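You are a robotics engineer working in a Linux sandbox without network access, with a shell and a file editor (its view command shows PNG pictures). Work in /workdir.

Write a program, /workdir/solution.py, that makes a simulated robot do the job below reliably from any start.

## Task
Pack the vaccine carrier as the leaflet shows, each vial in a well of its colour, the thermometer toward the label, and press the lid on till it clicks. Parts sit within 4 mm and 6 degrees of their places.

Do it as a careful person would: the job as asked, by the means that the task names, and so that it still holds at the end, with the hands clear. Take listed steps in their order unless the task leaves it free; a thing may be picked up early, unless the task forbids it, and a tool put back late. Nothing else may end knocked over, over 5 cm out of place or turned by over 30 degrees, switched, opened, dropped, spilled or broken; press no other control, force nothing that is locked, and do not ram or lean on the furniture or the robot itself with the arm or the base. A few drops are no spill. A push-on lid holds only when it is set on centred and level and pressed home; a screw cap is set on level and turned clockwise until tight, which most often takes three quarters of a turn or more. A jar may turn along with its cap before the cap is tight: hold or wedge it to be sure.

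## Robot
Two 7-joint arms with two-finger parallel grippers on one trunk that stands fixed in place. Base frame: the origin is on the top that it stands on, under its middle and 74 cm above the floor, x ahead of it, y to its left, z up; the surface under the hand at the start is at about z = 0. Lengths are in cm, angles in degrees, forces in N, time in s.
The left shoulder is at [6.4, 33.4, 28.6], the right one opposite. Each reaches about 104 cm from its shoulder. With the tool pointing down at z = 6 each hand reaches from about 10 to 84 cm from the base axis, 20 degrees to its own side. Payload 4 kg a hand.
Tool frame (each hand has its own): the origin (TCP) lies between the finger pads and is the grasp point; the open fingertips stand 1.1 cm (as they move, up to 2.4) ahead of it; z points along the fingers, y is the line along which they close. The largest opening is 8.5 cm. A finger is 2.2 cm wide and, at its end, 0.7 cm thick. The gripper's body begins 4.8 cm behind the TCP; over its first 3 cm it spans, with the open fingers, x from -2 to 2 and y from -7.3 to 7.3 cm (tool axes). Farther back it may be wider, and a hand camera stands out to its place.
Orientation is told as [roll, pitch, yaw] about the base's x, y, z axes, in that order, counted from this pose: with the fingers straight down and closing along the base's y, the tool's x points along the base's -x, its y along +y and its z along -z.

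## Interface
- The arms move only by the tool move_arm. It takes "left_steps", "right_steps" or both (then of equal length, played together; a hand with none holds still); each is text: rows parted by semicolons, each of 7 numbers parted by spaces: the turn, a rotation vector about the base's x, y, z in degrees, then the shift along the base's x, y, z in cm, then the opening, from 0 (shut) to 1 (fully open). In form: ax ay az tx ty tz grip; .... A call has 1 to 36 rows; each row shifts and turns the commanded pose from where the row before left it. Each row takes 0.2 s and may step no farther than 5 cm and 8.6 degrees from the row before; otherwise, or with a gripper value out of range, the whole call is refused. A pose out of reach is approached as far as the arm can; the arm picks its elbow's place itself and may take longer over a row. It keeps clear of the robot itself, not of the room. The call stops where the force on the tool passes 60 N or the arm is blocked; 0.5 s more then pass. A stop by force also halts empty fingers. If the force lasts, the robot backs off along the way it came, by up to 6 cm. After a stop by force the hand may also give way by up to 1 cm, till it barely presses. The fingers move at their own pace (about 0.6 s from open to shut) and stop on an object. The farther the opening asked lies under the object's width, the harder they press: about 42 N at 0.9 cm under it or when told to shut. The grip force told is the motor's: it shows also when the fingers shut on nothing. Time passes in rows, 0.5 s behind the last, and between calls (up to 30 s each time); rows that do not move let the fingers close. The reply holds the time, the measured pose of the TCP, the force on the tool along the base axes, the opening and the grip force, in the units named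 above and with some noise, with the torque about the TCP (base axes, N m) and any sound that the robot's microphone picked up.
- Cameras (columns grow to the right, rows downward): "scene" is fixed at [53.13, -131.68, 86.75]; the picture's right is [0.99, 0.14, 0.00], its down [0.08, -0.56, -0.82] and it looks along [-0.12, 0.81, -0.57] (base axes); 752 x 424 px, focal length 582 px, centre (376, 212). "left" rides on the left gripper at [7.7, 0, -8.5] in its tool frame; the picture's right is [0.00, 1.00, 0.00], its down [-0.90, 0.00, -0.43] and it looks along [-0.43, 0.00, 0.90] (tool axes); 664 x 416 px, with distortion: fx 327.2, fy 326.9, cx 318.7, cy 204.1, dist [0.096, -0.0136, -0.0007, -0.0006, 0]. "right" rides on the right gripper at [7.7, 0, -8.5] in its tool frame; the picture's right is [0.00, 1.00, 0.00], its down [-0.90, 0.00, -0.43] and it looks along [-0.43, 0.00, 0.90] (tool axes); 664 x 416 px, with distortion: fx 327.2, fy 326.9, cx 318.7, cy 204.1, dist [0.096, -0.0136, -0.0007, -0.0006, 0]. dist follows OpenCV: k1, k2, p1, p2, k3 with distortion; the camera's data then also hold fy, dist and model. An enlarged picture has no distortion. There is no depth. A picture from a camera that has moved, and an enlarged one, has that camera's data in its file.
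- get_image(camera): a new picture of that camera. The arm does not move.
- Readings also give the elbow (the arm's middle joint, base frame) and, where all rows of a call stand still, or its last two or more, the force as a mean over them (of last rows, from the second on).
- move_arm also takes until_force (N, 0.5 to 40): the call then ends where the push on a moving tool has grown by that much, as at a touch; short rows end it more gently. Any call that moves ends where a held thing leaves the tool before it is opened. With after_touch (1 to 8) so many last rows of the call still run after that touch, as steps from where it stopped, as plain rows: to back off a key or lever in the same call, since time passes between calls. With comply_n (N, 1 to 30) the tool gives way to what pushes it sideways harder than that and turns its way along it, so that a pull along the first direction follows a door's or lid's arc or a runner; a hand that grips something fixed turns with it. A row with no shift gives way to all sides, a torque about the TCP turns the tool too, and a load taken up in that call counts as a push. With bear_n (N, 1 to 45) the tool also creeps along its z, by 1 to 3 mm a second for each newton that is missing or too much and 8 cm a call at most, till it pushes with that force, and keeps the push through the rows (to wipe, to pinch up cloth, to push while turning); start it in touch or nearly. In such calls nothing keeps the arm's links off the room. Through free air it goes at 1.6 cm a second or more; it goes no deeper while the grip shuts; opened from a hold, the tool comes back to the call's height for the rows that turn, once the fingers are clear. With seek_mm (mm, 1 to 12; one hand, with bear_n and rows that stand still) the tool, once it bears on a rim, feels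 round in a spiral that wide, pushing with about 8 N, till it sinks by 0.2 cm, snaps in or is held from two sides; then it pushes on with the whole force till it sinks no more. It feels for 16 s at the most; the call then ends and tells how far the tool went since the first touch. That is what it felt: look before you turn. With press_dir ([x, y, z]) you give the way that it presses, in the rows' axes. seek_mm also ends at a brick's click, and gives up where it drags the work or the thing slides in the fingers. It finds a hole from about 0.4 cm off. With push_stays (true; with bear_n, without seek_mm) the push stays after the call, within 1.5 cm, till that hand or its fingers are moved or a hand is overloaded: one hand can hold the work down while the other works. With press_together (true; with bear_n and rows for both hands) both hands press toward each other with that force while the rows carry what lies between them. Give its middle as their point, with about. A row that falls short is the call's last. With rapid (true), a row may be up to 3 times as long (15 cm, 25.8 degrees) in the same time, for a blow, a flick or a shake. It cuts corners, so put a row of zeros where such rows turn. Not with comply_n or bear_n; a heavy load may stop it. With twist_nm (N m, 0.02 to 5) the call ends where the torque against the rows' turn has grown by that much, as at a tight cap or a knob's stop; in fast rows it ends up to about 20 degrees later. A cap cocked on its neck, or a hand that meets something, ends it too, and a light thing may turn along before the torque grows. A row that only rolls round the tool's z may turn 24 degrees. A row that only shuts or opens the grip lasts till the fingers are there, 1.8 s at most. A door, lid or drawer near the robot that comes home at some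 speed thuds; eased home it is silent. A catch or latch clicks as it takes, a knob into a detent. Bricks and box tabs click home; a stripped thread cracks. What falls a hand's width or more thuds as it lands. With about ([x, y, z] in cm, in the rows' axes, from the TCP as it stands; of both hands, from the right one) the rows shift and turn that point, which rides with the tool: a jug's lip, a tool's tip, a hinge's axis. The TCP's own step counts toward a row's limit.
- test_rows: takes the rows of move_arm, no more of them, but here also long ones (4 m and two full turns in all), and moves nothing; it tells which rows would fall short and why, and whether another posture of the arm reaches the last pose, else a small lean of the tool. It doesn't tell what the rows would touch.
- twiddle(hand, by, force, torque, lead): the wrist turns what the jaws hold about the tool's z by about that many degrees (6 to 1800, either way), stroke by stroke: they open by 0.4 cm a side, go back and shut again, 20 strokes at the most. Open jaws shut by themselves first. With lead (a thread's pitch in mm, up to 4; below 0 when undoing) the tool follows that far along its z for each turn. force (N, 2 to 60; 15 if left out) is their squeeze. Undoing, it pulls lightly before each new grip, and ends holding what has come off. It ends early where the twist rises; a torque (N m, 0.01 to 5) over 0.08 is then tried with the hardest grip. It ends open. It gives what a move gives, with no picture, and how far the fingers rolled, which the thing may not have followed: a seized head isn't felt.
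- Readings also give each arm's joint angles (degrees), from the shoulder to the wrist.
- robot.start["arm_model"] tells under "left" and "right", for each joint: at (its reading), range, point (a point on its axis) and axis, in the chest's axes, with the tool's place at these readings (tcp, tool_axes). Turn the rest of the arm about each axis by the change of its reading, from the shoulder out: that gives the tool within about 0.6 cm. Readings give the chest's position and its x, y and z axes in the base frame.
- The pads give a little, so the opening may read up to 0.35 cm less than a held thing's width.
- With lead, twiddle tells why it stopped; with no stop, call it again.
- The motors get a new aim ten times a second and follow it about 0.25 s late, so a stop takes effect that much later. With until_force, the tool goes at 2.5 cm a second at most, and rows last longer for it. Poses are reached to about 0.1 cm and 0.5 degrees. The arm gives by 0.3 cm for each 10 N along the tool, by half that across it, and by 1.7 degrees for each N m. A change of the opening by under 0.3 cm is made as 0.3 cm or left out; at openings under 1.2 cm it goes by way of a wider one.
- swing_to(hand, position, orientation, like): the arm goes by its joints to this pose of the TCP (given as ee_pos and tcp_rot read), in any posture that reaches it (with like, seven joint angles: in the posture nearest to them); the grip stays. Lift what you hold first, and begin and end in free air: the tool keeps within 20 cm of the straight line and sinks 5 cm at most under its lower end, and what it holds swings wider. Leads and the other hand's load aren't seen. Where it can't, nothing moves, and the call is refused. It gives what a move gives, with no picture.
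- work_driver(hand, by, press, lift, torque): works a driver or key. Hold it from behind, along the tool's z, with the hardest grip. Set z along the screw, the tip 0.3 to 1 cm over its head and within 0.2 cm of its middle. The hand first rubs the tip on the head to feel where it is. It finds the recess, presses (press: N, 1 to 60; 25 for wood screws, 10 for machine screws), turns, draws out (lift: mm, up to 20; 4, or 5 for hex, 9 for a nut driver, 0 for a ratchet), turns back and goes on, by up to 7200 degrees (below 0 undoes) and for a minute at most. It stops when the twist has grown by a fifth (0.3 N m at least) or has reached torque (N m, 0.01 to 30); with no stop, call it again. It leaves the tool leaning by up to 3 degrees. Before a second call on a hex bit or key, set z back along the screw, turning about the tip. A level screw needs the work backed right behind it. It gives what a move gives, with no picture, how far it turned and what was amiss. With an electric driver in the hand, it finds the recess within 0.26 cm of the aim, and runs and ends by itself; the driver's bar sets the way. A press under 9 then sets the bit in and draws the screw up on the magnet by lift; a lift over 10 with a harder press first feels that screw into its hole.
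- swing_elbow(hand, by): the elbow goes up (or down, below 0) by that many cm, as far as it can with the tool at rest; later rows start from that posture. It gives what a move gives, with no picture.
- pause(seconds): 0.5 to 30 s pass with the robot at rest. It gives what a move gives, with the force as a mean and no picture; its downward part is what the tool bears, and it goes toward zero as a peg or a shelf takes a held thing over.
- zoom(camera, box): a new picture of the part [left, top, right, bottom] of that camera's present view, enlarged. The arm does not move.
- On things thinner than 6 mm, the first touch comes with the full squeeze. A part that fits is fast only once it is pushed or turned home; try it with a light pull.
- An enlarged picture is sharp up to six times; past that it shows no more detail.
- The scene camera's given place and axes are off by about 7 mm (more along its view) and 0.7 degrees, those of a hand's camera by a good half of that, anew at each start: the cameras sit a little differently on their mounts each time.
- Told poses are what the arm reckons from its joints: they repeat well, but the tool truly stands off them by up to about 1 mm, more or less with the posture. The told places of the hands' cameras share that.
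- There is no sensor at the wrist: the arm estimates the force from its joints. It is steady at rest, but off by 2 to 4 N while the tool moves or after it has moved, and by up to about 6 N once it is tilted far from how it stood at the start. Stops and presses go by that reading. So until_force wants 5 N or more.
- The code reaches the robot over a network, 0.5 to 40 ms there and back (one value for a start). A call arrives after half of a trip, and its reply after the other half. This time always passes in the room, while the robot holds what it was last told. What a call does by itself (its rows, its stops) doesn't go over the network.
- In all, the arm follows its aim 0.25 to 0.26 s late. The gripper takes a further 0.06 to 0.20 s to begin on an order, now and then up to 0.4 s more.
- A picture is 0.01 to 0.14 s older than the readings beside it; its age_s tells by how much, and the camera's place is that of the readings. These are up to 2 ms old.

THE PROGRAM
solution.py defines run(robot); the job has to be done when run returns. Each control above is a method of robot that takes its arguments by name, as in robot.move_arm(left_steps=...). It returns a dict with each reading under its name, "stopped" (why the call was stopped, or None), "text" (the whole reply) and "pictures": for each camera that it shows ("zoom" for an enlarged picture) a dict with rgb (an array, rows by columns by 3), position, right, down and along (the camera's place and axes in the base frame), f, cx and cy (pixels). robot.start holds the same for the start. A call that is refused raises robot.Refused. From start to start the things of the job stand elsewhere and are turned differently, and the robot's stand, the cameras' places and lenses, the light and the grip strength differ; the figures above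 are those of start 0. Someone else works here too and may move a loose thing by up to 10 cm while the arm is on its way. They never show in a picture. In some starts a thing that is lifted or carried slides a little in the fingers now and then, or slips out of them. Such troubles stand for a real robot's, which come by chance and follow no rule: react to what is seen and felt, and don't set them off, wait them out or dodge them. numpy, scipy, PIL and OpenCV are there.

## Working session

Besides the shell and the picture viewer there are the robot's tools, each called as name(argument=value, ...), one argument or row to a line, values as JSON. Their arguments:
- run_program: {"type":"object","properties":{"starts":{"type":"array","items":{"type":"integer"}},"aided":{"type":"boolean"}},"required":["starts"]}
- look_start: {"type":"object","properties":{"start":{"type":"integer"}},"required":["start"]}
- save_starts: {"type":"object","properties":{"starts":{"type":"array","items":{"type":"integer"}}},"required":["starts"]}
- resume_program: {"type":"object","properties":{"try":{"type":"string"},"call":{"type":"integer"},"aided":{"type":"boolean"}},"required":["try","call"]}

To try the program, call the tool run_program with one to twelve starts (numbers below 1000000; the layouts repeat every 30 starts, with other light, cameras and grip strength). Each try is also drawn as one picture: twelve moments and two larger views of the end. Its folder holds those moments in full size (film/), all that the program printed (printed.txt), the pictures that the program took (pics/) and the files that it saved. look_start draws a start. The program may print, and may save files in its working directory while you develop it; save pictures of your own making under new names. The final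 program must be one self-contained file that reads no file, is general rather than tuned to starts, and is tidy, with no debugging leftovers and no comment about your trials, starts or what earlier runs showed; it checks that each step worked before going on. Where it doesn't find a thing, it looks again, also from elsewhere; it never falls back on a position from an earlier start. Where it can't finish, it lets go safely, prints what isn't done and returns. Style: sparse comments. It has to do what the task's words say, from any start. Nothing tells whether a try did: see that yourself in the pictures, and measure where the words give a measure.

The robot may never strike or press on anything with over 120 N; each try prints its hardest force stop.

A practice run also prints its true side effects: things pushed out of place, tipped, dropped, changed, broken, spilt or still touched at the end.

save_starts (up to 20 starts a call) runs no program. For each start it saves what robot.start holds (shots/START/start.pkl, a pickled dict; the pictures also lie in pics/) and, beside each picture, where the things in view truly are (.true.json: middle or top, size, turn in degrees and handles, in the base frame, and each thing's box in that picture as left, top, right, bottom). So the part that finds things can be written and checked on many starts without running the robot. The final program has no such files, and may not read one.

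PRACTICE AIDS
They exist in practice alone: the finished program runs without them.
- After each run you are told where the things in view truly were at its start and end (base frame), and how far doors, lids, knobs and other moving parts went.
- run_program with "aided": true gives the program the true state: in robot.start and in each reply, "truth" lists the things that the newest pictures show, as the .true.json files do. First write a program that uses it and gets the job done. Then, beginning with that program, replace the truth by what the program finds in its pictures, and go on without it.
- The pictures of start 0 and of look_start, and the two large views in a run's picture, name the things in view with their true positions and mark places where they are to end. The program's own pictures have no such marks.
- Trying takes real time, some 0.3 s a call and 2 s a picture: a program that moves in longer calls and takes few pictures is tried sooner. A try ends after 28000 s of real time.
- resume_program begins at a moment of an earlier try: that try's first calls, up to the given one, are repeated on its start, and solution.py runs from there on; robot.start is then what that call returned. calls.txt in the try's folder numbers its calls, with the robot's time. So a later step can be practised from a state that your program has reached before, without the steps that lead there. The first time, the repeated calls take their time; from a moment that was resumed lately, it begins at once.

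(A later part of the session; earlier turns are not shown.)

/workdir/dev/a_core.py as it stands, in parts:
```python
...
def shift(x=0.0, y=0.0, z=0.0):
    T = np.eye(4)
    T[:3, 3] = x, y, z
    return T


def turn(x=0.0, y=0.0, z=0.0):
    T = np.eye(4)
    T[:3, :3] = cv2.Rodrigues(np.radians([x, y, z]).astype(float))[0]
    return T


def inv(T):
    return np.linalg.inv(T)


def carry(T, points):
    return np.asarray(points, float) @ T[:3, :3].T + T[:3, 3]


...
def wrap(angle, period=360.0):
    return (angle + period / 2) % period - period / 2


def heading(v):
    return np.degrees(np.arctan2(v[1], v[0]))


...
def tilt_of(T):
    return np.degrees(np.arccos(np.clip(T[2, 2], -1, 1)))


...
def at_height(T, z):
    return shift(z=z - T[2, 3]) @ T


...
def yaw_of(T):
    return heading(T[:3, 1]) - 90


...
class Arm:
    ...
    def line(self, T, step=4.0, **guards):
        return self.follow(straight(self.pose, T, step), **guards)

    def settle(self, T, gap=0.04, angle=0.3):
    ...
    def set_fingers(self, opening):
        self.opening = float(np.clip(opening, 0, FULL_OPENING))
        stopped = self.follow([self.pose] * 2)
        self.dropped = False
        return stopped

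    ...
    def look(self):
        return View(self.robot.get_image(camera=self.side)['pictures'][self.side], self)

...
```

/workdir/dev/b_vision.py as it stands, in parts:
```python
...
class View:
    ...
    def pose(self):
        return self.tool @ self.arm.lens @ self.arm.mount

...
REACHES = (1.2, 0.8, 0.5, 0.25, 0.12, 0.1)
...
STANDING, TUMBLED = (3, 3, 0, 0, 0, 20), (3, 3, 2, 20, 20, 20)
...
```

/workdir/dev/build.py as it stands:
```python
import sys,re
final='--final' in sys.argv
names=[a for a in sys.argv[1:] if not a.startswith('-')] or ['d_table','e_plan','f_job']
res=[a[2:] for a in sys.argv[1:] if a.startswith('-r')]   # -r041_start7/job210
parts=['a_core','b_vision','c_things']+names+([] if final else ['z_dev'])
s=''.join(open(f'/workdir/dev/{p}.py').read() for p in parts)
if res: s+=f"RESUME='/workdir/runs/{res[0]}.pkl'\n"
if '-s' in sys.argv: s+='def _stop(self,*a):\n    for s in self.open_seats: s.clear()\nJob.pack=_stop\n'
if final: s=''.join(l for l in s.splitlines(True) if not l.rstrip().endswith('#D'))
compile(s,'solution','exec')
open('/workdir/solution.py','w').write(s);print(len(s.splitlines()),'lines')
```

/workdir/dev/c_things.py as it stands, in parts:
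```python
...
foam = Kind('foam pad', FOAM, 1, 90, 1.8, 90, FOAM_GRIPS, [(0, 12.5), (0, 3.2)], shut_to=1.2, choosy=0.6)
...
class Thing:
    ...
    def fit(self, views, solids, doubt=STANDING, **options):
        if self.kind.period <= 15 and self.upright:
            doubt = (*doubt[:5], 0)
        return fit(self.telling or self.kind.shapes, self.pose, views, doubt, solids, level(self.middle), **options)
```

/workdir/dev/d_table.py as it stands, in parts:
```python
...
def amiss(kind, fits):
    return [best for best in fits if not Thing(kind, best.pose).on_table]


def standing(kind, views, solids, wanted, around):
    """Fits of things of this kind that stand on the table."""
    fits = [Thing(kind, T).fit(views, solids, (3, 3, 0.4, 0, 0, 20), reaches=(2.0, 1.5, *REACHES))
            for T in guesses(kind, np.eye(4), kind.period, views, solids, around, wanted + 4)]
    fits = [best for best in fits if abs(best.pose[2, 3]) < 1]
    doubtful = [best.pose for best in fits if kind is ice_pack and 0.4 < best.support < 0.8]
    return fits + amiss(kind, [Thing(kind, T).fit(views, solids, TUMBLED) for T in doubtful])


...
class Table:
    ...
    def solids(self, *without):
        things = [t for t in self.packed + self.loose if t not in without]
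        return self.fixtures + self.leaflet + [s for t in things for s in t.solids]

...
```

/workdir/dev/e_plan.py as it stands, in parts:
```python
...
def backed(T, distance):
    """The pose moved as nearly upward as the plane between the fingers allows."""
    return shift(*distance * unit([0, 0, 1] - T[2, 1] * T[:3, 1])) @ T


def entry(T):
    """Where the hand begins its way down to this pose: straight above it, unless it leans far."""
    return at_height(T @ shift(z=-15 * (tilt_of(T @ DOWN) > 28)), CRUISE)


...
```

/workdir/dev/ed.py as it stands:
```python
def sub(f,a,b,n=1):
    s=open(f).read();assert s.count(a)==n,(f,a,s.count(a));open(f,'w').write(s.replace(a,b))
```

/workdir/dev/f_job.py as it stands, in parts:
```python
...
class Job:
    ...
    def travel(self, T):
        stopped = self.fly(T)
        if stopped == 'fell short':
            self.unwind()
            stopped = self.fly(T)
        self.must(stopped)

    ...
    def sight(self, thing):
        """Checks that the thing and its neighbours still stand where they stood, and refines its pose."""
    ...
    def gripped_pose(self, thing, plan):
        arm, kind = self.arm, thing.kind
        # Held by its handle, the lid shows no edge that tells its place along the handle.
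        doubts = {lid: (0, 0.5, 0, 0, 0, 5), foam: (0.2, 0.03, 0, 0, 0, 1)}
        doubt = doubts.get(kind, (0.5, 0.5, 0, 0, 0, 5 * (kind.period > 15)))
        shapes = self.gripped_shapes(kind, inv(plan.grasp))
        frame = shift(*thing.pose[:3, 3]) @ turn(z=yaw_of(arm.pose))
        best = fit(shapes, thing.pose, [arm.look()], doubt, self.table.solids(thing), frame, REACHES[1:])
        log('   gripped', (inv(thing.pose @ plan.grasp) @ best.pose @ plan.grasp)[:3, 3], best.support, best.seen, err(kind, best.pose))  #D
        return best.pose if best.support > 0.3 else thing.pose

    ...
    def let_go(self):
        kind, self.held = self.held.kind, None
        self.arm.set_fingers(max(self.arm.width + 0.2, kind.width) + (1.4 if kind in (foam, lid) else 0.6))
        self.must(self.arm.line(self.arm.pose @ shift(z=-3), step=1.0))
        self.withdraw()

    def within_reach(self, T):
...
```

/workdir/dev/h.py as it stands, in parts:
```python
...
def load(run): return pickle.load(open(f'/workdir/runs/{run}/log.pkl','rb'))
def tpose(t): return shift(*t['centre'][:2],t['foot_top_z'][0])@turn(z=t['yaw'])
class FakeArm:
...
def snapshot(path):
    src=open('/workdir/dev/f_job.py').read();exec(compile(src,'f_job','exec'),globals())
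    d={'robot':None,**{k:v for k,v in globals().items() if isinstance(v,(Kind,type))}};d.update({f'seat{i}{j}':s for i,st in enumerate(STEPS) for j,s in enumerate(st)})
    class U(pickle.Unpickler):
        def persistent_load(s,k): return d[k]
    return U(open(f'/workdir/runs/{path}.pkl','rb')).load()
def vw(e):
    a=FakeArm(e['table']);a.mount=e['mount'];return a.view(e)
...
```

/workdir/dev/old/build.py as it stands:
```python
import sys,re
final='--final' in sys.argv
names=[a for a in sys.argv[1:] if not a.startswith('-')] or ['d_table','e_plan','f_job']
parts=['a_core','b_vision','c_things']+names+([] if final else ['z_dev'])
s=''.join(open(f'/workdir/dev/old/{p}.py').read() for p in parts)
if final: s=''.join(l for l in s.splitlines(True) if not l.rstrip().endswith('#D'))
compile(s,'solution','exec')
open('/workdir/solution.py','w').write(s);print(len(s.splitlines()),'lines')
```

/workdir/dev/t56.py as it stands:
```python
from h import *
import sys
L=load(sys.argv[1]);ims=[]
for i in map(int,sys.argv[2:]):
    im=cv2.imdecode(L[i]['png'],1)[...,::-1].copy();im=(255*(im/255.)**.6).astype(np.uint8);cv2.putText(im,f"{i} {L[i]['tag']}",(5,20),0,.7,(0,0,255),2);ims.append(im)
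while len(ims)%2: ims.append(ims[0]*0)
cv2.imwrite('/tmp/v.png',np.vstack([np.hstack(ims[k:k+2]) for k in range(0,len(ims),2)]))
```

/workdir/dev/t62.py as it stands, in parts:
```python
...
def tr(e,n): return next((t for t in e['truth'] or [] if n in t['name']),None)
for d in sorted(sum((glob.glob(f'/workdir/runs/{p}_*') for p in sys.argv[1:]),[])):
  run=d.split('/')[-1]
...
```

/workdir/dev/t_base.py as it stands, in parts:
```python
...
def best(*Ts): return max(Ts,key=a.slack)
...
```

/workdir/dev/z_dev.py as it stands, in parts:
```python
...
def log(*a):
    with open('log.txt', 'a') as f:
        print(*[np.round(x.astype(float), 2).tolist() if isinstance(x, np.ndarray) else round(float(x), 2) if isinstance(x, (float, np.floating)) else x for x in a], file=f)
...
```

```bash
cd /workdir/runs; awk '/#220 align/{f=1} /== plan lid/{f=0} f' 057_start125/log.txt | grep -vE "views_from" | cut -c1-150 | head -50; cd ../dev; cat > t_foam3.py <<'E'

def truth_of(job):
    v = job.arm.look(); f = next((t for t in v.truth if 'foam' in t['name']), None)
    return f
def cycles(self, plan, seats):
    arm = self.arm; th = plan.thing; arm.opening = plan.opening
    self.travel(entry(th.pose @ plan.grasp)); f = truth_of(self)
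    for off, steps in SETTINGS:
        P = shift(*f['centre'][:2]) @ turn(z=min((f['yaw'] + 90 * k for k in range(4)), key=lambda a: abs(wrap(a - heading(th.pose[:3, 0])))))
        G = P @ plan.grasp @ shift(0, off)
        arm.line(backed(G, 3)); arm.line(G, step=0.7); arm.settle(G, gap=0.05)
        for w in steps: arm.set_fingers(w)
        f = truth_of(self); F = shift(*arm.pose[:3, 3]) @ turn(z=yaw_of(arm.pose)); a = carry(inv(F), f['centre']); w = arm.width, arm.squeeze
        arm.set_fingers(plan.opening); arm.line(backed(G, 3)); f = truth_of(self)
        log('CYCLE', off, steps, a, *w, 'after', carry(inv(F), f['centre']))
    for s in self.open_seats: s.clear()
Job.pack = cycles
SETTINGS = [(off, steps) for off in (0, .1, -.1, .2, -.2, 0.1, .35) for steps in ((1.2,), (1.9, 1.2), (1.9, 1.5, 1.2), (1.35,))]
E
python3 build.py d_table e_plan f_job t_foam3 -r057_start125/job436
```

```text
  #220 align cpu 256.97 call 841 [6.0, 14.0, -29.0]
   in hand [-0.05, -0.06, 0.05] [-0.01, -0.07, 0.16] 0.81 [216.0] w 1.32 e[-0.21,-0.42,0.06,0.6]
   carrier [0.01, 0.03] -0.11 0.85 [204.0]
   lower 6 0.46 [0.02, 0.06] [-0.5, -1.9, 0.5] w 1.32
   carrier [0.0, -0.02] 0.09 0.8 [363.0, 236.0, 261.0, 255.0, 226.0]
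   audit foam pad [-0.43, -0.04, -0.13] [0.0, 0.0, -0.0] 0.66 [12.0, 15.0, 15.0, 9.0, 10.0] TRUE e[0.37,-0.47,0.05,0.5]
   tipped? 6.08 0.75 e[-0.1,0.01,0.03,0.5]
TRUTH [-0.71, -0.0, -0.1] 7
SETBACK the foam pad does not sit in its place 
  #226 work cpu 259.65 call 860 [7.0, -9.0, -45.0]
   way 1 2.63 [2.6]
   way 1 3.42 [3.4]
   way 1 3.41 [2.4]
   carrier [-0.12, 0.03] 0.29 0.48 [243.0, 91.0, 0.0, 15.0, 179.0, 213.0, 203.0]
   carrier [0.18, 0.01] -0.28 0.48 [298.0, 190.0, 202.0, 234.0, 243.0]
   audit foam pad [-0.47, -0.07, -0.05] [-0.0, 0.0, -0.0] 0.76 [21.0, 15.0, 14.0, 10.0, 11.0] TRUE e[0.44,-0.49,0.05,0.5]
   tipped? 6.28 0.75 e[-0.03,-0.02,0.1,0.6]
   found lid [32.48, 21.98, 4.49] 0.0 0.62 3
   found lid [32.51, 22.03, 4.45] 0.0 0.54 4
stock [('foam', 31.0, -10.5, 11.4, 6), ('lid', 32.5, 22.0, 4.4, 0)] 1 1
-- snapshot 895
== plan foam pad [30.85, -10.38, 9.76] right 6.35 0 lean 15 0.0 tilt 6.28 
  #243 sight cpu 290.4 call 900 [54.0, 8.0, 4.0]
   sight 0.12 0.16 0.7 [249.0] e[-0.14,0.02,0.1,0.7]
  #244 sight cpu 290.57 call 902 [54.0, 14.0, 4.0]
   sight 0.02 0.39 0.59 [292.0] e[-0.14,-0.0,0.1,0.3]
   grip 1.81 32.6
  #245 align cpu 290.81 call 914 [15.0, 12.0, -18.0]
   in hand [-0.22, 0.0, 0.09] [0.01, -10.23, 0.15] 0.93 [213.0] w 1.32 e[-0.0,-0.1,-0.04,0.4]
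   carrier [0.83, 0.01] 1.07 0.65 [147.0]
   lower 6 0.43 [-0.03, -0.03] [-1.3, -2.8, 0.4] w 1.32
   carrier [-0.11, -0.06] 0.02 0.67 [303.0, 218.0, 210.0, 181.0, 201.0]
   audit foam pad [-0.13, -0.0, 0.05] [-0.0, 0.0, -0.0] 0.69 [20.0, 16.0, 11.0, 9.0, 8.0] TRUE e[0.02,-0.13,-0.05,0.6]
   tipped? 1.65 0.62 e[-0.14,0.07,0.22,0.4]
TRUTH [-0.14, 0.0, 0.0] 0
-- snapshot 932
   way 1 2.16 [1.7]
1913 lines
```

resume_program(
  try="057_start125",
  call=436,
  aided=true,
)

```text
start 125: the program ran to its end; ended at 993 s after 289 calls; force stops 0; side effects: none; picture: runs/058_start125/film.png
truly, at the start (base frame, cm): ice pack middle [50.2, -16.2, 5.2], turned 47.0 degrees; ice pack middle [47.5, 2.0, 4.8], turned 58.0 degrees; ice pack middle [59.0, -24.4, 5.2], turned 47.0 degrees; ice pack middle [61.7, -42.8, 4.8], turned -7.0 degrees; vial insert middle [20.1, 2.9, 3.6], turned -38.0 degrees; vaccine vial middle [8.6, 10.8, 2.5], turned 79.0 degrees; vaccine vial middle [26.4, -26.0, 2.5], turned 136.0 degrees; diluent vial middle [24.7, 12.0, 2.5], turned -164.0 degrees; diluent vial middle [38.3, 2.2, 2.5], turned 162.0 degrees; thermometer middle [11.9, 6.9, 3.4], turned 9.0 degrees; foam pad middle [47.3, -32.6, 1.7], turned -160.0 degrees; carrier lid middle [41.9, 20.0, 4.6], turned -55.0 degrees; leaflet middle [73.6, -11.6, 13.3], turned -51.0 degrees; vaccine carrier middle [31.5, -11.0, 4.9], turned -45.0 degrees; ice pack rack middle [56.8, -22.4, 1.3], turned -43.0 degrees
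truly, at the end (base frame, cm): ice pack middle [26.7, -6.1, 6.8], turned 45.0 degrees; ice pack middle [36.2, -6.1, 6.8], turned 135.0 degrees; ice pack middle [36.3, -15.7, 6.8], turned -135.0 degrees; ice pack middle [26.6, -15.7, 6.8], turned 135.0 degrees; vial insert middle [31.3, -11.0, 5.6], turned -45.0 degrees; diluent vial middle [35.2, -11.0, 4.9], turned 13.0 degrees; diluent vial middle [31.3, -14.9, 4.9], turned -168.0 degrees; thermometer middle [29.1, -13.2, 5.8], turned 47.0 degrees; foam pad middle [46.2, -33.2, 1.7], turned -161.0 degrees; carrier lid middle [33.0, 21.6, 4.6], turned -56.0 degrees; ice pack rack middle [56.8, -22.4, 1.3], turned -43.0 degrees; vaccine carrier middle [31.5, -11.0, 4.9], turned -45.0 degrees; leaflet middle [73.6, -11.6, 13.3], turned -51.0 degrees
The carrier is packed and its lid has clicked shut.
```

```bash
cd /workdir/runs; grep CYCLE $(ls -d 0*_start125 | tail -1)/log.txt | sort -k3,5 -s
```

```text
CYCLE 0 (1.2,) [-0.35, -0.02, -2.78] 1.32 7.2 after [-0.35, -0.02, -2.78]
CYCLE 0.2 (1.2,) [-0.39, -0.02, -2.76] 1.32 8.5 after [-0.39, -0.02, -2.76]
CYCLE 0.1 (1.2,) [-0.42, -0.08, -2.79] 1.36 6.2 after [-0.42, -0.08, -2.79]
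CYCLE -0.1 (1.2,) [-0.44, -0.38, -2.8] 1.27 5.5 after [-0.41, -0.28, -2.8]
CYCLE 0.1 (1.2,) [-0.5, -0.03, -2.79] 1.32 7.1 after [-0.5, -0.03, -2.79]
CYCLE -0.2 (1.2,) [-0.51, 0.03, -2.75] 1.36 8.5 after [-0.41, -0.01, -2.75]
CYCLE 0.35 (1.2,) [-0.52, -0.16, -2.77] 1.4 12.5 after [-0.49, -0.07, -2.77]
CYCLE 0 (1.35,) [-0.36, -0.01, -2.77] 1.27 39.2 after [-0.4, -0.11, -2.77]
CYCLE -0.2 (1.35,) [-0.4, -0.01, -2.76] 1.44 4.7 after [-0.43, -0.11, -2.76]
CYCLE 0.35 (1.35,) [-0.4, 0.18, -2.76] 1.44 5.5 after [-0.37, 0.27, -2.76]
CYCLE 0.1 (1.35,) [-0.41, -0.08, -2.81] 1.44 2.9 after [-0.41, -0.08, -2.81]
CYCLE 0.1 (1.35,) [-0.48, -0.04, -2.79] 1.44 4.7 after [-0.48, -0.04, -2.79]
CYCLE 0.2 (1.35,) [-0.5, -0.06, -2.79] 1.44 4.3 after [-0.5, -0.06, -2.79]
CYCLE -0.1 (1.35,) [-0.57, -0.0, -2.78] 1.4 5.6 after [-0.57, -0.0, -2.78]
CYCLE 0.1 (1.9, 1.2) [-0.38, -0.03, -2.76] 1.4 12.7 after [-0.38, -0.03, -2.76]
CYCLE 0.35 (1.9, 1.2) [-0.42, -0.07, -2.76] 1.32 8.0 after [-0.42, -0.07, -2.76]
CYCLE 0 (1.9, 1.2) [-0.45, -0.41, -2.79] 1.32 7.8 after [-0.45, -0.41, -2.79]
CYCLE 0.2 (1.9, 1.2) [-0.49, -0.02, -2.75] 1.32 8.4 after [-0.49, -0.02, -2.75]
CYCLE 0.1 (1.9, 1.2) [-0.5, -0.03, -2.8] 1.32 7.8 after [-0.4, -0.06, -2.8]
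CYCLE -0.1 (1.9, 1.2) [-0.55, 0.26, -2.78] 1.36 11.7 after [-0.51, 0.35, -2.78]
CYCLE -0.2 (1.9, 1.2) [-0.62, -0.07, -2.8] 1.36 13.1 after [-0.62, -0.07, -2.8]
CYCLE 0 (1.9, 1.5, 1.2) [-0.41, 0.22, -2.8] 1.32 7.8 after [-0.41, 0.22, -2.8]
CYCLE 0.1 (1.9, 1.5, 1.2) [-0.5, -0.35, -2.79] 1.36 9.4 after [-0.44, -0.48, -2.79]
CYCLE -0.1 (1.9, 1.5, 1.2) [-0.48, -0.02, -2.78] 1.36 5.3 after [-0.48, -0.02, -2.78]
CYCLE 0.2 (1.9, 1.5, 1.2) [-0.45, -0.04, -2.76] 1.32 7.5 after [-0.45, -0.04, -2.76]
CYCLE -0.2 (1.9, 1.5, 1.2) [-0.47, 0.0, -2.82] 1.32 6.7 after [-0.47, 0.0, -2.82]
CYCLE 0.1 (1.9, 1.5, 1.2) [-0.42, -0.03, -2.77] 1.32 6.3 after [-0.42, -0.03, -2.77]
CYCLE 0.35 (1.9, 1.5, 1.2) [-0.45, 0.23, -2.75] 1.36 6.7 after [-0.45, 0.23, -2.75]
```

```bash
cd /workdir/dev; cat > t_foam3.py <<'E'

def truth_of(job):
    v = job.arm.look(); f = next((t for t in v.truth if 'foam' in t['name']), None)
    return f
def cycles(self, plan, seats):
    arm = self.arm; th = plan.thing; arm.opening = plan.opening
    self.travel(entry(th.pose @ plan.grasp)); f = truth_of(self)
    todo = list(SETTINGS)
    for n in range(45):
        if not todo: break
        off = (0, .1, -.1, .35, -.2)[n % 5]
        P = shift(*f['centre'][:2]) @ turn(z=min((f['yaw'] + 90 * k for k in range(4)), key=lambda a: abs(wrap(a - heading(th.pose[:3, 0])))))
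        G = P @ plan.grasp @ shift(0, off)
        arm.line(G, step=1.0)
        arm.set_fingers(1.2)
        def where():
            f = truth_of(self); F = shift(*arm.pose[:3, 3]) @ turn(z=yaw_of(arm.pose)); return carry(inv(F), f['centre'])
        a = where(); out = [a, arm.width]
        if abs(a[1]) > .18:
            steps = todo.pop(0); arm.line(shift(z=0.5) @ G); out += ['lifted', where()]
            for w in steps: arm.set_fingers(w); out += [w, arm.width, where()]
        arm.set_fingers(plan.opening); f = truth_of(self)
        log('CYCLE', *out, 'after', where() if len(out) > 2 else '')
    for s in self.open_seats: s.clear()
Job.pack = cycles
SETTINGS = [(1.8,), (1.5, 1.8), (1.7,), (1.9,)] * 2
E
python3 build.py d_table e_plan f_job t_foam3 -r057_start125/job436
```

```text
1921 lines
```

resume_program(
  try="057_start125",
  call=436,
  aided=true,
)

```text
start 125: the program ran to its end; ended at 861 s after 165 calls; force stops 0; side effects: none; picture: runs/059_start125/film.png
truly, at the start (base frame, cm): ice pack middle [50.2, -16.2, 5.2], turned 47.0 degrees; ice pack middle [47.5, 2.0, 4.8], turned 58.0 degrees; ice pack middle [59.0, -24.4, 5.2], turned 47.0 degrees; ice pack middle [61.7, -42.8, 4.8], turned -7.0 degrees; vial insert middle [20.1, 2.9, 3.6], turned -38.0 degrees; vaccine vial middle [8.6, 10.8, 2.5], turned 79.0 degrees; vaccine vial middle [26.4, -26.0, 2.5], turned 136.0 degrees; diluent vial middle [24.7, 12.0, 2.5], turned -164.0 degrees; diluent vial middle [38.3, 2.2, 2.5], turned 162.0 degrees; thermometer middle [11.9, 6.9, 3.4], turned 9.0 degrees; foam pad middle [47.3, -32.6, 1.7], turned -160.0 degrees; carrier lid middle [41.9, 20.0, 4.6], turned -55.0 degrees; leaflet middle [73.6, -11.6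, 13.3], turned -51.0 degrees; vaccine carrier middle [31.5, -11.0, 4.9], turned -45.0 degrees; ice pack rack middle [56.8, -22.4, 1.3], turned -43.0 degrees
truly, at the end (base frame, cm): ice pack middle [26.7, -6.1, 6.8], turned 45.0 degrees; ice pack middle [36.2, -6.1, 6.8], turned 135.0 degrees; ice pack middle [36.3, -15.7, 6.8], turned -135.0 degrees; ice pack middle [26.6, -15.7, 6.8], turned 135.0 degrees; vial insert middle [31.3, -11.0, 5.6], turned -45.0 degrees; diluent vial middle [35.2, -11.0, 4.9], turned 13.0 degrees; diluent vial middle [31.3, -14.9, 4.9], turned -168.0 degrees; thermometer middle [29.1, -13.2, 5.8], turned 47.0 degrees; foam pad middle [48.1, -32.4, 1.7], turned -161.0 degrees; carrier lid middle [33.0, 21.6, 4.6], turned -56.0 degrees; ice pack rack middle [56.8, -22.4, 1.3], turned -43.0 degrees; vaccine carrier middle [31.5, -11.0, 4.9], turned -45.0 degrees; leaflet middle [73.6, -11.6, 13.3], turned -51.0 degrees
The carrier is packed and its lid has clicked shut.
```

```bash
cd /workdir/runs; grep CYCLE $(ls -d 0*_start125 | tail -1)/log.txt | grep -c .;  grep CYCLE $(ls -d 0*_start125 | tail -1)/log.txt | grep lifted
```

```text
23
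CYCLE [-0.37, -0.42, -2.76] 1.32 lifted [-0.4, -0.39, -2.74] 1.8 1.83 [-0.37, -0.05, -3.16] after [-0.38, -0.06, -3.15]
CYCLE [-0.55, 0.33, -2.74] 1.32 lifted [-0.59, 0.24, -2.73] 1.5 1.6 [-0.57, 0.0, -3.24] 1.8 1.83 [-0.58, -0.01, -3.23] after [-0.58, -0.01, -3.23]
CYCLE [-0.4, -0.3, -2.76] 1.36 lifted [-0.38, -0.33, -2.77] 1.7 1.72 [-0.41, -0.1, -3.16] after [-0.41, -0.11, -3.16]
CYCLE [-0.47, -0.29, -2.8] 1.32 lifted [-0.43, -0.31, -2.77] 1.9 1.92 [-0.46, -0.09, -3.24] after [-0.46, -0.09, -3.24]
CYCLE [-0.42, -0.64, -2.72] 1.6 lifted [-0.41, -0.34, -2.81] 1.8 1.81 [-0.4, -0.02, -3.21] after [-0.4, -0.02, -3.21]
CYCLE [-0.4, -0.37, -2.77] 1.36 lifted [-0.42, -0.37, -2.73] 1.5 1.64 [-0.35, -0.17, -3.24] 1.8 1.92 [-0.35, -0.17, -3.24] after [-0.44, -0.14, -3.23]
CYCLE [-0.42, -0.85, -2.75] 1.32 lifted [-0.43, -0.85, -2.77] 1.7 1.76 [-0.4, -0.11, -3.18] after [-0.4, -0.11, -3.18]
CYCLE [-0.47, -0.32, -2.79] 1.32 lifted [-0.38, -0.38, -2.83] 1.9 1.92 [-0.4, -0.15, -3.23] after [-0.4, -0.16, -3.22]
```

```bash
cd /workdir/runs/057_start125; sed -n '903,916p' calls.txt | cut -c1-260; cd ../../dev; python3 t56.py 057_start125 244 245
```

```text
903 1652.5 s move_arm
904 1653.2 s move_arm
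905 1653.9 s move_arm
906 1656.0 s move_arm
907 1656.7 s move_arm
908 1658.0 s move_arm
909 1659.9 s move_arm
910 1665.4 s move_arm
911 1666.3 s move_arm
912 1667.0 s move_arm
913 1667.7 s move_arm
914 1667.7 s get_image
915 1669.1 s move_arm
916 1669.8 s move_arm
```

View /tmp/v.png

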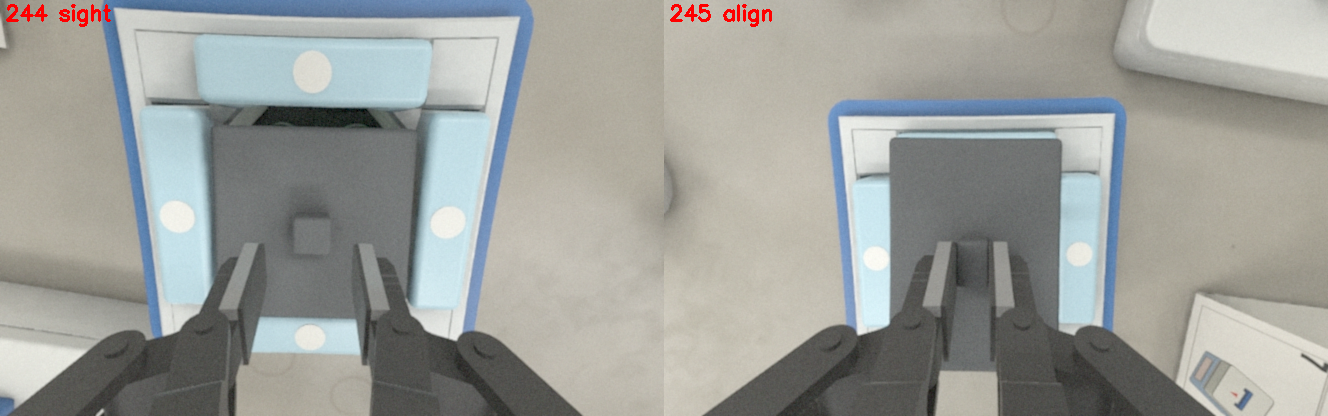

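```bash
cd /workdir/dev; cat > /tmp/e.py <<'E'
from ed import sub
sub('f_job.py','''        kind, self.held = self.held.kind, None
''','''        kind, self.held = self.held.kind, None
        if kind is foam:
            # Fingers that are only loosened keep the pad centred as it springs back.
            self.arm.set_fingers(kind.width)
''')
E
PYTHONPATH=. python3 /tmp/e.py; cd ../runs; awk '/dropped at/{f=1} /in hand/{if(f)exit} f' 057_start124/log.txt | grep -vE "views_from|way|carrier|lid" | cut -c1-150 | head -50; for d in 046_* 047_* 057_*; do awk -v d=$d '/== plan/{f=($3=="thermometer")} f&&/gripped \[/{print d,$0}' $d/log.txt; done
```

```text
   dropped at [50.58, -39.89, 23.99] 1.08 0.1
TRUTH [33.16, 0.23, -8.3] 17
SETBACK the foam pad slipped out of the fingers 
  #94 work cpu 107.83 call 439 [-0.0, 23.0, 12.0]
   found foam pad [52.11, -39.8, 1.71] 0.0 0.5 3
-- snapshot 464
== plan foam pad [52.11, -39.8, 0.06] right 6.35 0 lean 15 0.0 tilt 0.0 
  #107 sight cpu 136.88 call 469 [13.0, 27.0, 17.0]
   sight 0.06 0.03 0.33 [179.0] e[0.06,0.16,-1.39,0.1]
TRUTH [30.05, -1.05, -8.3] 17
SETBACK the foam pad is not where it was 
  #108 work cpu 137.03 call 470 [13.0, 27.0, 17.0]
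   audit foam pad [-0.03, -0.07, -1.5] [0.0, -0.0, 0.0] 0.22 [0.0, 5.0, 3.0, 5.0, 7.0] TRUE e[-20.6,21.9,8.25,-33.0]
   found foam pad [51.94, -39.45, 2.57] 0.0 0.42 3
-- snapshot 495
== plan foam pad [51.94, -39.45, 0.92] right 6.35 0 lean 15 0.0 tilt 0.0 
  #121 sight cpu 162.27 call 500 [13.0, 27.0, 17.0]
   sight 0.34 0.52 0.63 [184.0] e[-0.02,0.22,-0.53,0.2]
  #122 sight cpu 162.41 call 502 [13.0, 39.0, 17.0]
   sight 0.09 1.85 0.23 [248.0] e[0.06,0.17,-0.53,-1.6]
TRUTH [30.05, -1.05, -8.3] 17
SETBACK the foam pad is not where it was 
  #123 work cpu 162.59 call 503 [13.0, 39.0, 17.0]
   audit foam pad [-0.01, 0.3, -1.66] [0.0, 0.0, 0.0] 0.2 [2.0, 6.0, 3.0, 3.0, 4.0] TRUE e[-20.61,21.93,8.25,-33.0]
   found foam pad [52.06, -39.8, 1.7] 0.0 0.46 2
-- snapshot 529
== plan foam pad [52.06, -39.8, 0.05] right 5.04 0 lean 15 0.0 tilt 0.0 
  #136 sight cpu 181.66 call 534 [-30.0, 27.0, -16.0]
   sight 0.15 0.38 0.38 [175.0] e[0.2,0.13,-1.4,0.0]
TRUTH [30.05, -1.05, -8.3] 17
SETBACK the foam pad is not where it was 
  #137 work cpu 181.79 call 535 [-30.0, 27.0, -16.0]
   found foam pad [51.9, -40.05, 3.26] 18.51 0.82 6
   found foam pad [51.94, -40.08, 3.16] 17.81 0.9 9
-- snapshot 568
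== plan foam pad [52.05, -39.59, 1.58] right 4.23 0 lean 15 0.0 tilt 17.81 
  #154 sight cpu 220.98 call 573 [-24.0, 16.0, -1.0]
   sight 0.06 0.05 0.81 [191.0] e[-0.11,-0.09,0.06,0.2]
  #155 sight cpu 221.12 call 575 [-32.0, 32.0, -9.0]
   sight 0.05 0.22 0.82 [246.0] e[-0.16,-0.07,0.06,0.4]
   grip 1.44 11.6
  #156 align cpu 221.34 call 585 [-11.0, 10.0, -34.0]
046_start30    gripped [0.01, -0.02, -0.0] 0.98 [52.0] e[-0.06,-0.07,0.13,-0.0]
046_start32    gripped [-0.01, 0.02, 0.0] 0.98 [50.0] e[-0.09,0.03,0.13,-0.5]
046_start34    gripped [-0.02, 0.05, 0.0] 0.83 [52.0] e[-0.12,-0.1,0.09,-0.1]
046_start36    gripped [-0.01, -0.05, -0.0] 0.95 [37.0] e[0.01,0.06,0.06,0.3]
046_start39    gripped [-0.04, 0.03, 0.01] 0.98 [53.0] e[-0.03,0.01,0.12,-1.7]
046_start41    gripped [0.06, -0.03, -0.01] 0.88 [52.0] e[0.01,-0.01,-0.0,-1.5]
046_start42    gripped [-0.02, 0.02, 0.0] 0.96 [48.0] e[0.09,0.03,0.05,-1.2]
046_start48    gripped [-0.04, 0.01, -0.0] 0.77 [39.0] e[-0.25,-0.03,0.03,0.1]
046_start50    gripped [-0.04, -0.01, -0.0] 0.76 [38.0] e[-0.1,-0.11,-0.02,0.1]
046_start52    gripped [-0.17, -0.08, -0.0] 0.82 [40.0] e[-0.24,0.04,0.04,-0.8]
046_start53    gripped [-0.04, 0.03, -0.0] 0.97 [39.0] e[0.13,0.04,0.02,-0.4]
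047_start35    gripped [-0.15, -0.07, -0.0] 0.68 [40.0] e[-0.42,0.0,-0.21,-1.3]
057_start111    gripped [0.08, -0.01, -0.02] 0.88 [51.0] e[0.16,-0.04,-0.01,-2.8]
057_start112    gripped [-0.02, -0.04, 0.0] 0.97 [38.0] e[-0.03,-0.05,0.25,-0.5]
057_start123    gripped [-0.03, 0.06, 0.0] 0.97 [35.0] e[0.03,-0.02,0.15,0.4]
057_start124    gripped [-0.1, 0.02, 0.02] 0.79 [48.0] e[-0.22,-0.25,-0.01,0.1]
057_start125    gripped [0.37, -0.15, -0.08] 0.83 [76.0] e[-0.35,0.12,-0.4,-8.6]
057_start125    gripped [0.2, 0.02, -0.04] 0.86 [51.0] e[-0.23,0.03,-0.1,0.2]
057_start126    gripped [-0.02, 0.05, -0.0] 0.78 [40.0] e[0.13,0.12,-0.02,0.4]
```

```bash
cd /workdir/runs; for k in ice lid; do for d in 046_* 057_*; do awk -v k=$k '/== plan/{f=($3==k)} f&&/gripped \[/{print $NF}' $d/log.txt; done | sed 's/.*,//;s/]//' | sort -n | tr '\n' ' '; echo; done; cd ../dev; cat > t63.py <<'E'
from h import *
L=load('057_start124')
for snapn,a,b in((464,95,107),(495,109,121),(529,124,136)):
    job=snapshot(f'057_start124/job{snapn}');tb=job.table
    V=[vw(e) for e in L[a:b]];th=next(t for t in tb.loose if t.kind is foam);S=tb.solids(th)
    b0=th.fit(V,S);b1=th.fit(V,S,TUMBLED);b2=th.fit(V,S,TUMBLED,reaches=(2.0,1.5,*REACHES))
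    print(*[f"{(b.pose@foam.middle)[:3,3].round(1)} t{tilt_of(b.pose):.0f} s{b.support:.2f} w{b.weight:.2f} |" for b in(b0,b1,b2)])
E
python3 t63.py; cd ../runs; cat 05[0147]_*/log.txt | grep "found foam" | awk '{print $(NF-1)}' | sort -n | tr '\n' ' '
```

```text
-1.1 -0.8 -0.7 -0.7 -0.6 -0.5 -0.5 -0.5 -0.5 -0.5 -0.5 -0.4 -0.4 -0.4 -0.4 -0.4 -0.4 -0.4 -0.3 -0.3 -0.3 -0.3 -0.3 -0.3 -0.3 -0.2 -0.2 -0.2 -0.2 -0.1 -0.1 -0.1 -0.1 -0.1 -0.0 -0.0 -0.0 0.0 0.0 0.0 0.0 0.0 0.1 0.1 0.1 0.2 0.2 0.2 0.2 0.2 0.2 0.2 0.3 0.3 0.3 0.3 0.3 0.3 0.4 0.4 0.4 0.4 0.5 0.5 0.5 0.5 0.5 0.5 0.6 0.6 0.6 0.7 0.7 1.0 
-0.8 -0.6 -0.5 -0.5 -0.4 -0.2 -0.0 0.0 0.1 0.2 0.2 0.3 0.3 0.3 0.3 1.0 
[ 52.1 -39.8   1.7] t0 s0.50 w0.47 | [ 52.2 -39.8   1.8] t2 s0.50 w0.48 | [ 51.9 -40.1   3.2] t18 s0.78 w0.73 |
[ 51.9 -39.4   2.6] t0 s0.43 w0.41 | [ 51.9 -40.    3.3] t18 s0.82 w0.78 | [ 51.9 -40.    3.3] t18 s0.82 w0.78 |
[ 52.1 -39.8   1.7] t0 s0.46 w0.44 | [ 51.9 -40.1   3.3] t18 s0.85 w0.81 | [ 51.9 -40.1   3.3] t18 s0.85 w0.81 |
0.42 0.46 0.5 0.51 0.53 0.54 0.54 0.58 0.58 0.59 0.59 0.6 0.6 0.6 0.62 0.63 0.65 0.65 0.65 0.66 0.66 0.67 0.67 0.67 0.68 0.68 0.68 0.68 0.69 0.7 0.7 0.7 0.7 0.7 0.71 0.71 0.71 0.73 0.74 0.75 0.75 0.76 0.76 0.77 0.77 0.77 0.78 0.78 0.78 0.78 0.79 0.79 0.79 0.79 0.79 0.79 0.79 0.79 0.8 0.8 0.8 0.8 0.8 0.8 0.8 0.8 0.8 0.8 0.81 0.81 0.81 0.81 0.81 0.81 0.81 0.81 0.81 0.82 0.82 0.82 0.82 0.82 0.83 0.83 0.83 0.83 0.83 0.83 0.84 0.84 0.84 0.84 0.84 0.84 0.85 0.86 0.86 0.86 0.86 0.86 0.86 0.87 0.87 0.88 0.88 0.88 0.88 0.88 0.89 0.89 0.89 0.89 0.9 0.9 0.9 0.9 0.9 0.9 0.9 0.91 0.92 0.92 
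```

```bash
cd /workdir/dev; cat > /tmp/e.py <<'E'
from ed import sub
sub('d_table.py','''    """Fits of things of this kind that stand on the table."""
    fits = [Thing(kind, T).fit(views, solids, (3, 3, 0.4, 0, 0, 20), reaches=(2.0, 1.5, *REACHES))
''','''    """Fits of things of this kind that stand on the table, or nearly so."""
    wide = (2.0, 1.5, *REACHES)
    fits = [Thing(kind, T).fit(views, solids, (3, 3, 0.4, 0, 0, 20), reaches=wide)
''')
sub('d_table.py','''    doubtful = [best.pose for best in fits if kind is ice_pack and 0.4 < best.support < 0.8]
    return fits + amiss(kind, [Thing(kind, T).fit(views, solids, TUMBLED) for T in doubtful])
''','''    doubtful = [Thing(kind, best.pose) for best in fits if 0.4 < best.support < {ice_pack: 0.8, foam: 0.6}.get(kind, 0)]
    reaches = wide if kind is foam else REACHES
    return fits + amiss(kind, [thing.fit(views, solids, TUMBLED, reaches=reaches) for thing in doubtful])
''')
sub('f_job.py','''        doubts = {lid: (0, 0.5, 0, 0, 0, 5), foam: (0.2, 0.03, 0, 0, 0, 1)}
''','''        doubts = {lid: (0, 0.5, 0, 0, 0, 5), foam: (0.2, 0.03, 0, 0, 0, 1), thermometer: (0.5, 0.1, 0, 0, 0, 0.2)}
''')
E
PYTHONPATH=. python3 /tmp/e.py; cd ../runs; cat 05[0147]_*/log.txt | grep -E "^== plan" | grep "tilt 0.0" | sed 's/== plan //' | awk -F'[][]' '{split($2,a,", "); print $1, a[3]}' | awk '{k=$1; z=$NF; if(z<1){n[k]++; s[k]+=z; q[k]+=z*z; if(z<mn[k])mn[k]=z; if(z>mx[k])mx[k]=z}} END{for(k in n) print k,n[k],s[k]/n[k],sqrt(q[k]/n[k]),mn[k],mx[k]}'
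```

```text
diluent 89 0.0211236 0.112009 -0.41 0.23
lid 41 0.143171 0.188401 -0.15 0.6
thermometer 43 0.0576744 0.163792 -0.47 0.47
foam 59 0.130678 0.193719 -0.11 0.92
vial 47 0.112553 0.13653 -0.07 0.27
ice 177 0.32226 0.386209 -0.21 0.69
vaccine 85 0.042 0.134597 -0.53 0.34
```

```bash
cd /workdir/dev; for f in d_table f_job; do diff bak5/$f.py $f.py; done; ls ../runs | tail -3
```

```text
23,24c23,25
<     """Fits of things of this kind that stand on the table."""
<     fits = [Thing(kind, T).fit(views, solids, (3, 3, 0.4, 0, 0, 20), reaches=(2.0, 1.5, *REACHES))
---
>     """Fits of things of this kind that stand on the table, or nearly so."""
>     wide = (2.0, 1.5, *REACHES)
>     fits = [Thing(kind, T).fit(views, solids, (3, 3, 0.4, 0, 0, 20), reaches=wide)
27,28c28,30
<     doubtful = [best.pose for best in fits if kind is ice_pack and 0.4 < best.support < 0.8]
<     return fits + amiss(kind, [Thing(kind, T).fit(views, solids, TUMBLED) for T in doubtful])
---
>     doubtful = [Thing(kind, best.pose) for best in fits if 0.4 < best.support < {ice_pack: 0.8, foam: 0.6}.get(kind, 0)]
>     reaches = wide if kind is foam else REACHES
>     return fits + amiss(kind, [thing.fit(views, solids, TUMBLED, reaches=reaches) for thing in doubtful])
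91a94,102
> def tipped(pad, views, solids):
>     """The foam pad as it lies if it has slid off the carrier's posts, else None."""
>     doubt, top = (1, 1, 1, 15, 15, 5), level(pad.pose @ shift(z=foam.height))
>     tab = fit(TAB, pad.pose, views, doubt, solids, top, REACHES[2:])
>     best = fit(FOAM + TAB, tab.pose, views, doubt, solids, top, REACHES[1:])
>     log('   tipped?', tilt_of(best.pose), best.support, err(foam, best.pose))  #D
>     return Thing(foam, best.pose, FOAM + TAB) if best.support > 0.4 and tilt_of(best.pose) > 5 else None
> 
> 
175a187,188
>                 if present and kind is foam:
>                     thing = tipped(thing, views, self.solids()) or thing
155c155
<             # A pad that has tipped off its ribs shows only from the side.
---
>             # A pad that has tipped off its posts shows only from the side.
264c264
<         doubts = {lid: (0, 0.5, 0, 0, 0, 5), foam: (0.2, 0.03, 0, 0, 0, 1)}
---
>         doubts = {lid: (0, 0.5, 0, 0, 0, 5), foam: (0.2, 0.03, 0, 0, 0, 1), thermometer: (0.5, 0.1, 0, 0, 0, 0.2)}
320a321,322
>         # The dark foam's edges show only where they stand out against the ice packs.
>         lookout = shift(*carry(turn(z=yaw_of(goal)), [-2, 0, 4.5])) @ lift if thing.kind is foam else lift
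323c325
<             self.must(arm.line(lift @ goal, step=2.0) or arm.settle(lift @ goal, gap=0.1))
---
>             self.must(arm.line(lookout @ goal, step=2.0) or arm.settle(lookout @ goal, gap=0.1))
326c328
<             beyond = -0.2 if thing.kind is foam else 0.8
---
>             beyond, enough = (-0.5, 1.0) if thing.kind is foam else (0.8, 0.7)
328,329c330,332
<                 beyond = min(beyond, goal[2, 3] - (table.place_of(seat) @ plan.grasp)[2, 3] - plan.grip.short)
<             if self.lower(goal, max(beyond, -1.15), 1.35 if plan.grip.short else 0.7):
---
>                 planned = (table.place_of(seat) @ plan.grasp)[2, 3] + plan.grip.short
>                 beyond, enough = np.clip(goal[2, 3] - planned, -1.15, beyond), 1.35
>             if self.lower(goal, beyond, enough):
343a347,349
>         if kind is foam:
>             # Fingers that are only loosened keep the pad centred as it springs back.
>             self.arm.set_fingers(kind.width)
057_start126
058_start125
059_start125
```

```bash
cd /workdir/dev; cat > t64.py <<'E'
from h import *
import sys,re,glob
K={'vial insert':insert,'vaccine vial':vaccine,'diluent vial':diluent,'thermometer':thermometer,'foam pad':foam,'lid':lid}
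R={}
for d in sorted(sum((glob.glob(f'/workdir/runs/{p}_*') for p in sys.argv[1:]),[])):
    run=d.split('/')[-1];L=load(run)
    for seg in open(d+'/log.txt').read().split('== plan ')[1:]:
        name=seg.split(' [')[0]
        m=re.findall(r'#(\d+) sight.*\n   sight .* e(\[.*\])',seg)
        if name not in K or len(m)<2 or 'tilt 0.0' not in seg.split('\n')[0]: continue
        e=L[int(m[1][0])];kind=K[name];old=np.array(eval(m[1][1])[:2])
        t=min((t for t in e['truth'] if name in t['name']),key=lambda t:np.linalg.norm(np.subtract(t['centre'],e['pose'][:3,3])))
        if t['foot_top_z'][0]>.2: continue
        P=tpose(t);b=Thing(kind,P).fit([vw(e)],[],reaches=REACHES[1:])
        R.setdefault(name,[]).append((np.linalg.norm(old),np.linalg.norm((b.pose-P)[:2,3])))
for k,v in R.items():
    v=np.array(v);print(k,len(v),'rms',np.sqrt((v**2).mean(0)).round(2),'max',v.max(0).round(2))
E
python3 t64.py 057 046
```

```text
vial insert 18 rms [1.37 0.09] max [5.82 0.15]
vaccine vial 34 rms [0.13 0.14] max [0.39 0.35]
diluent vial 35 rms [0.16 0.15] max [0.44 0.37]
thermometer 18 rms [0.24 0.18] max [0.72 0.34]
foam pad 31 rms [1.49 0.14] max [8.29 0.39]
lid 16 rms [0.17 0.17] max [0.51 0.37]
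```

```bash
cd /workdir/dev; cat > /tmp/e.py <<'E'
from ed import sub
sub('d_table.py','''    fits = [best for best in fits if abs(best.pose[2, 3]) < 1]
''','''    # Only ice packs may stand a little higher, in their rack.
    fits = [best if kind is ice_pack else replace(best, pose=at_height(best.pose, 0))
            for best in fits if abs(best.pose[2, 3]) < 1]
''')
E
PYTHONPATH=. python3 /tmp/e.py; python3 build.py d_table e_plan f_job t_foam2
```

```text
1924 lines
```

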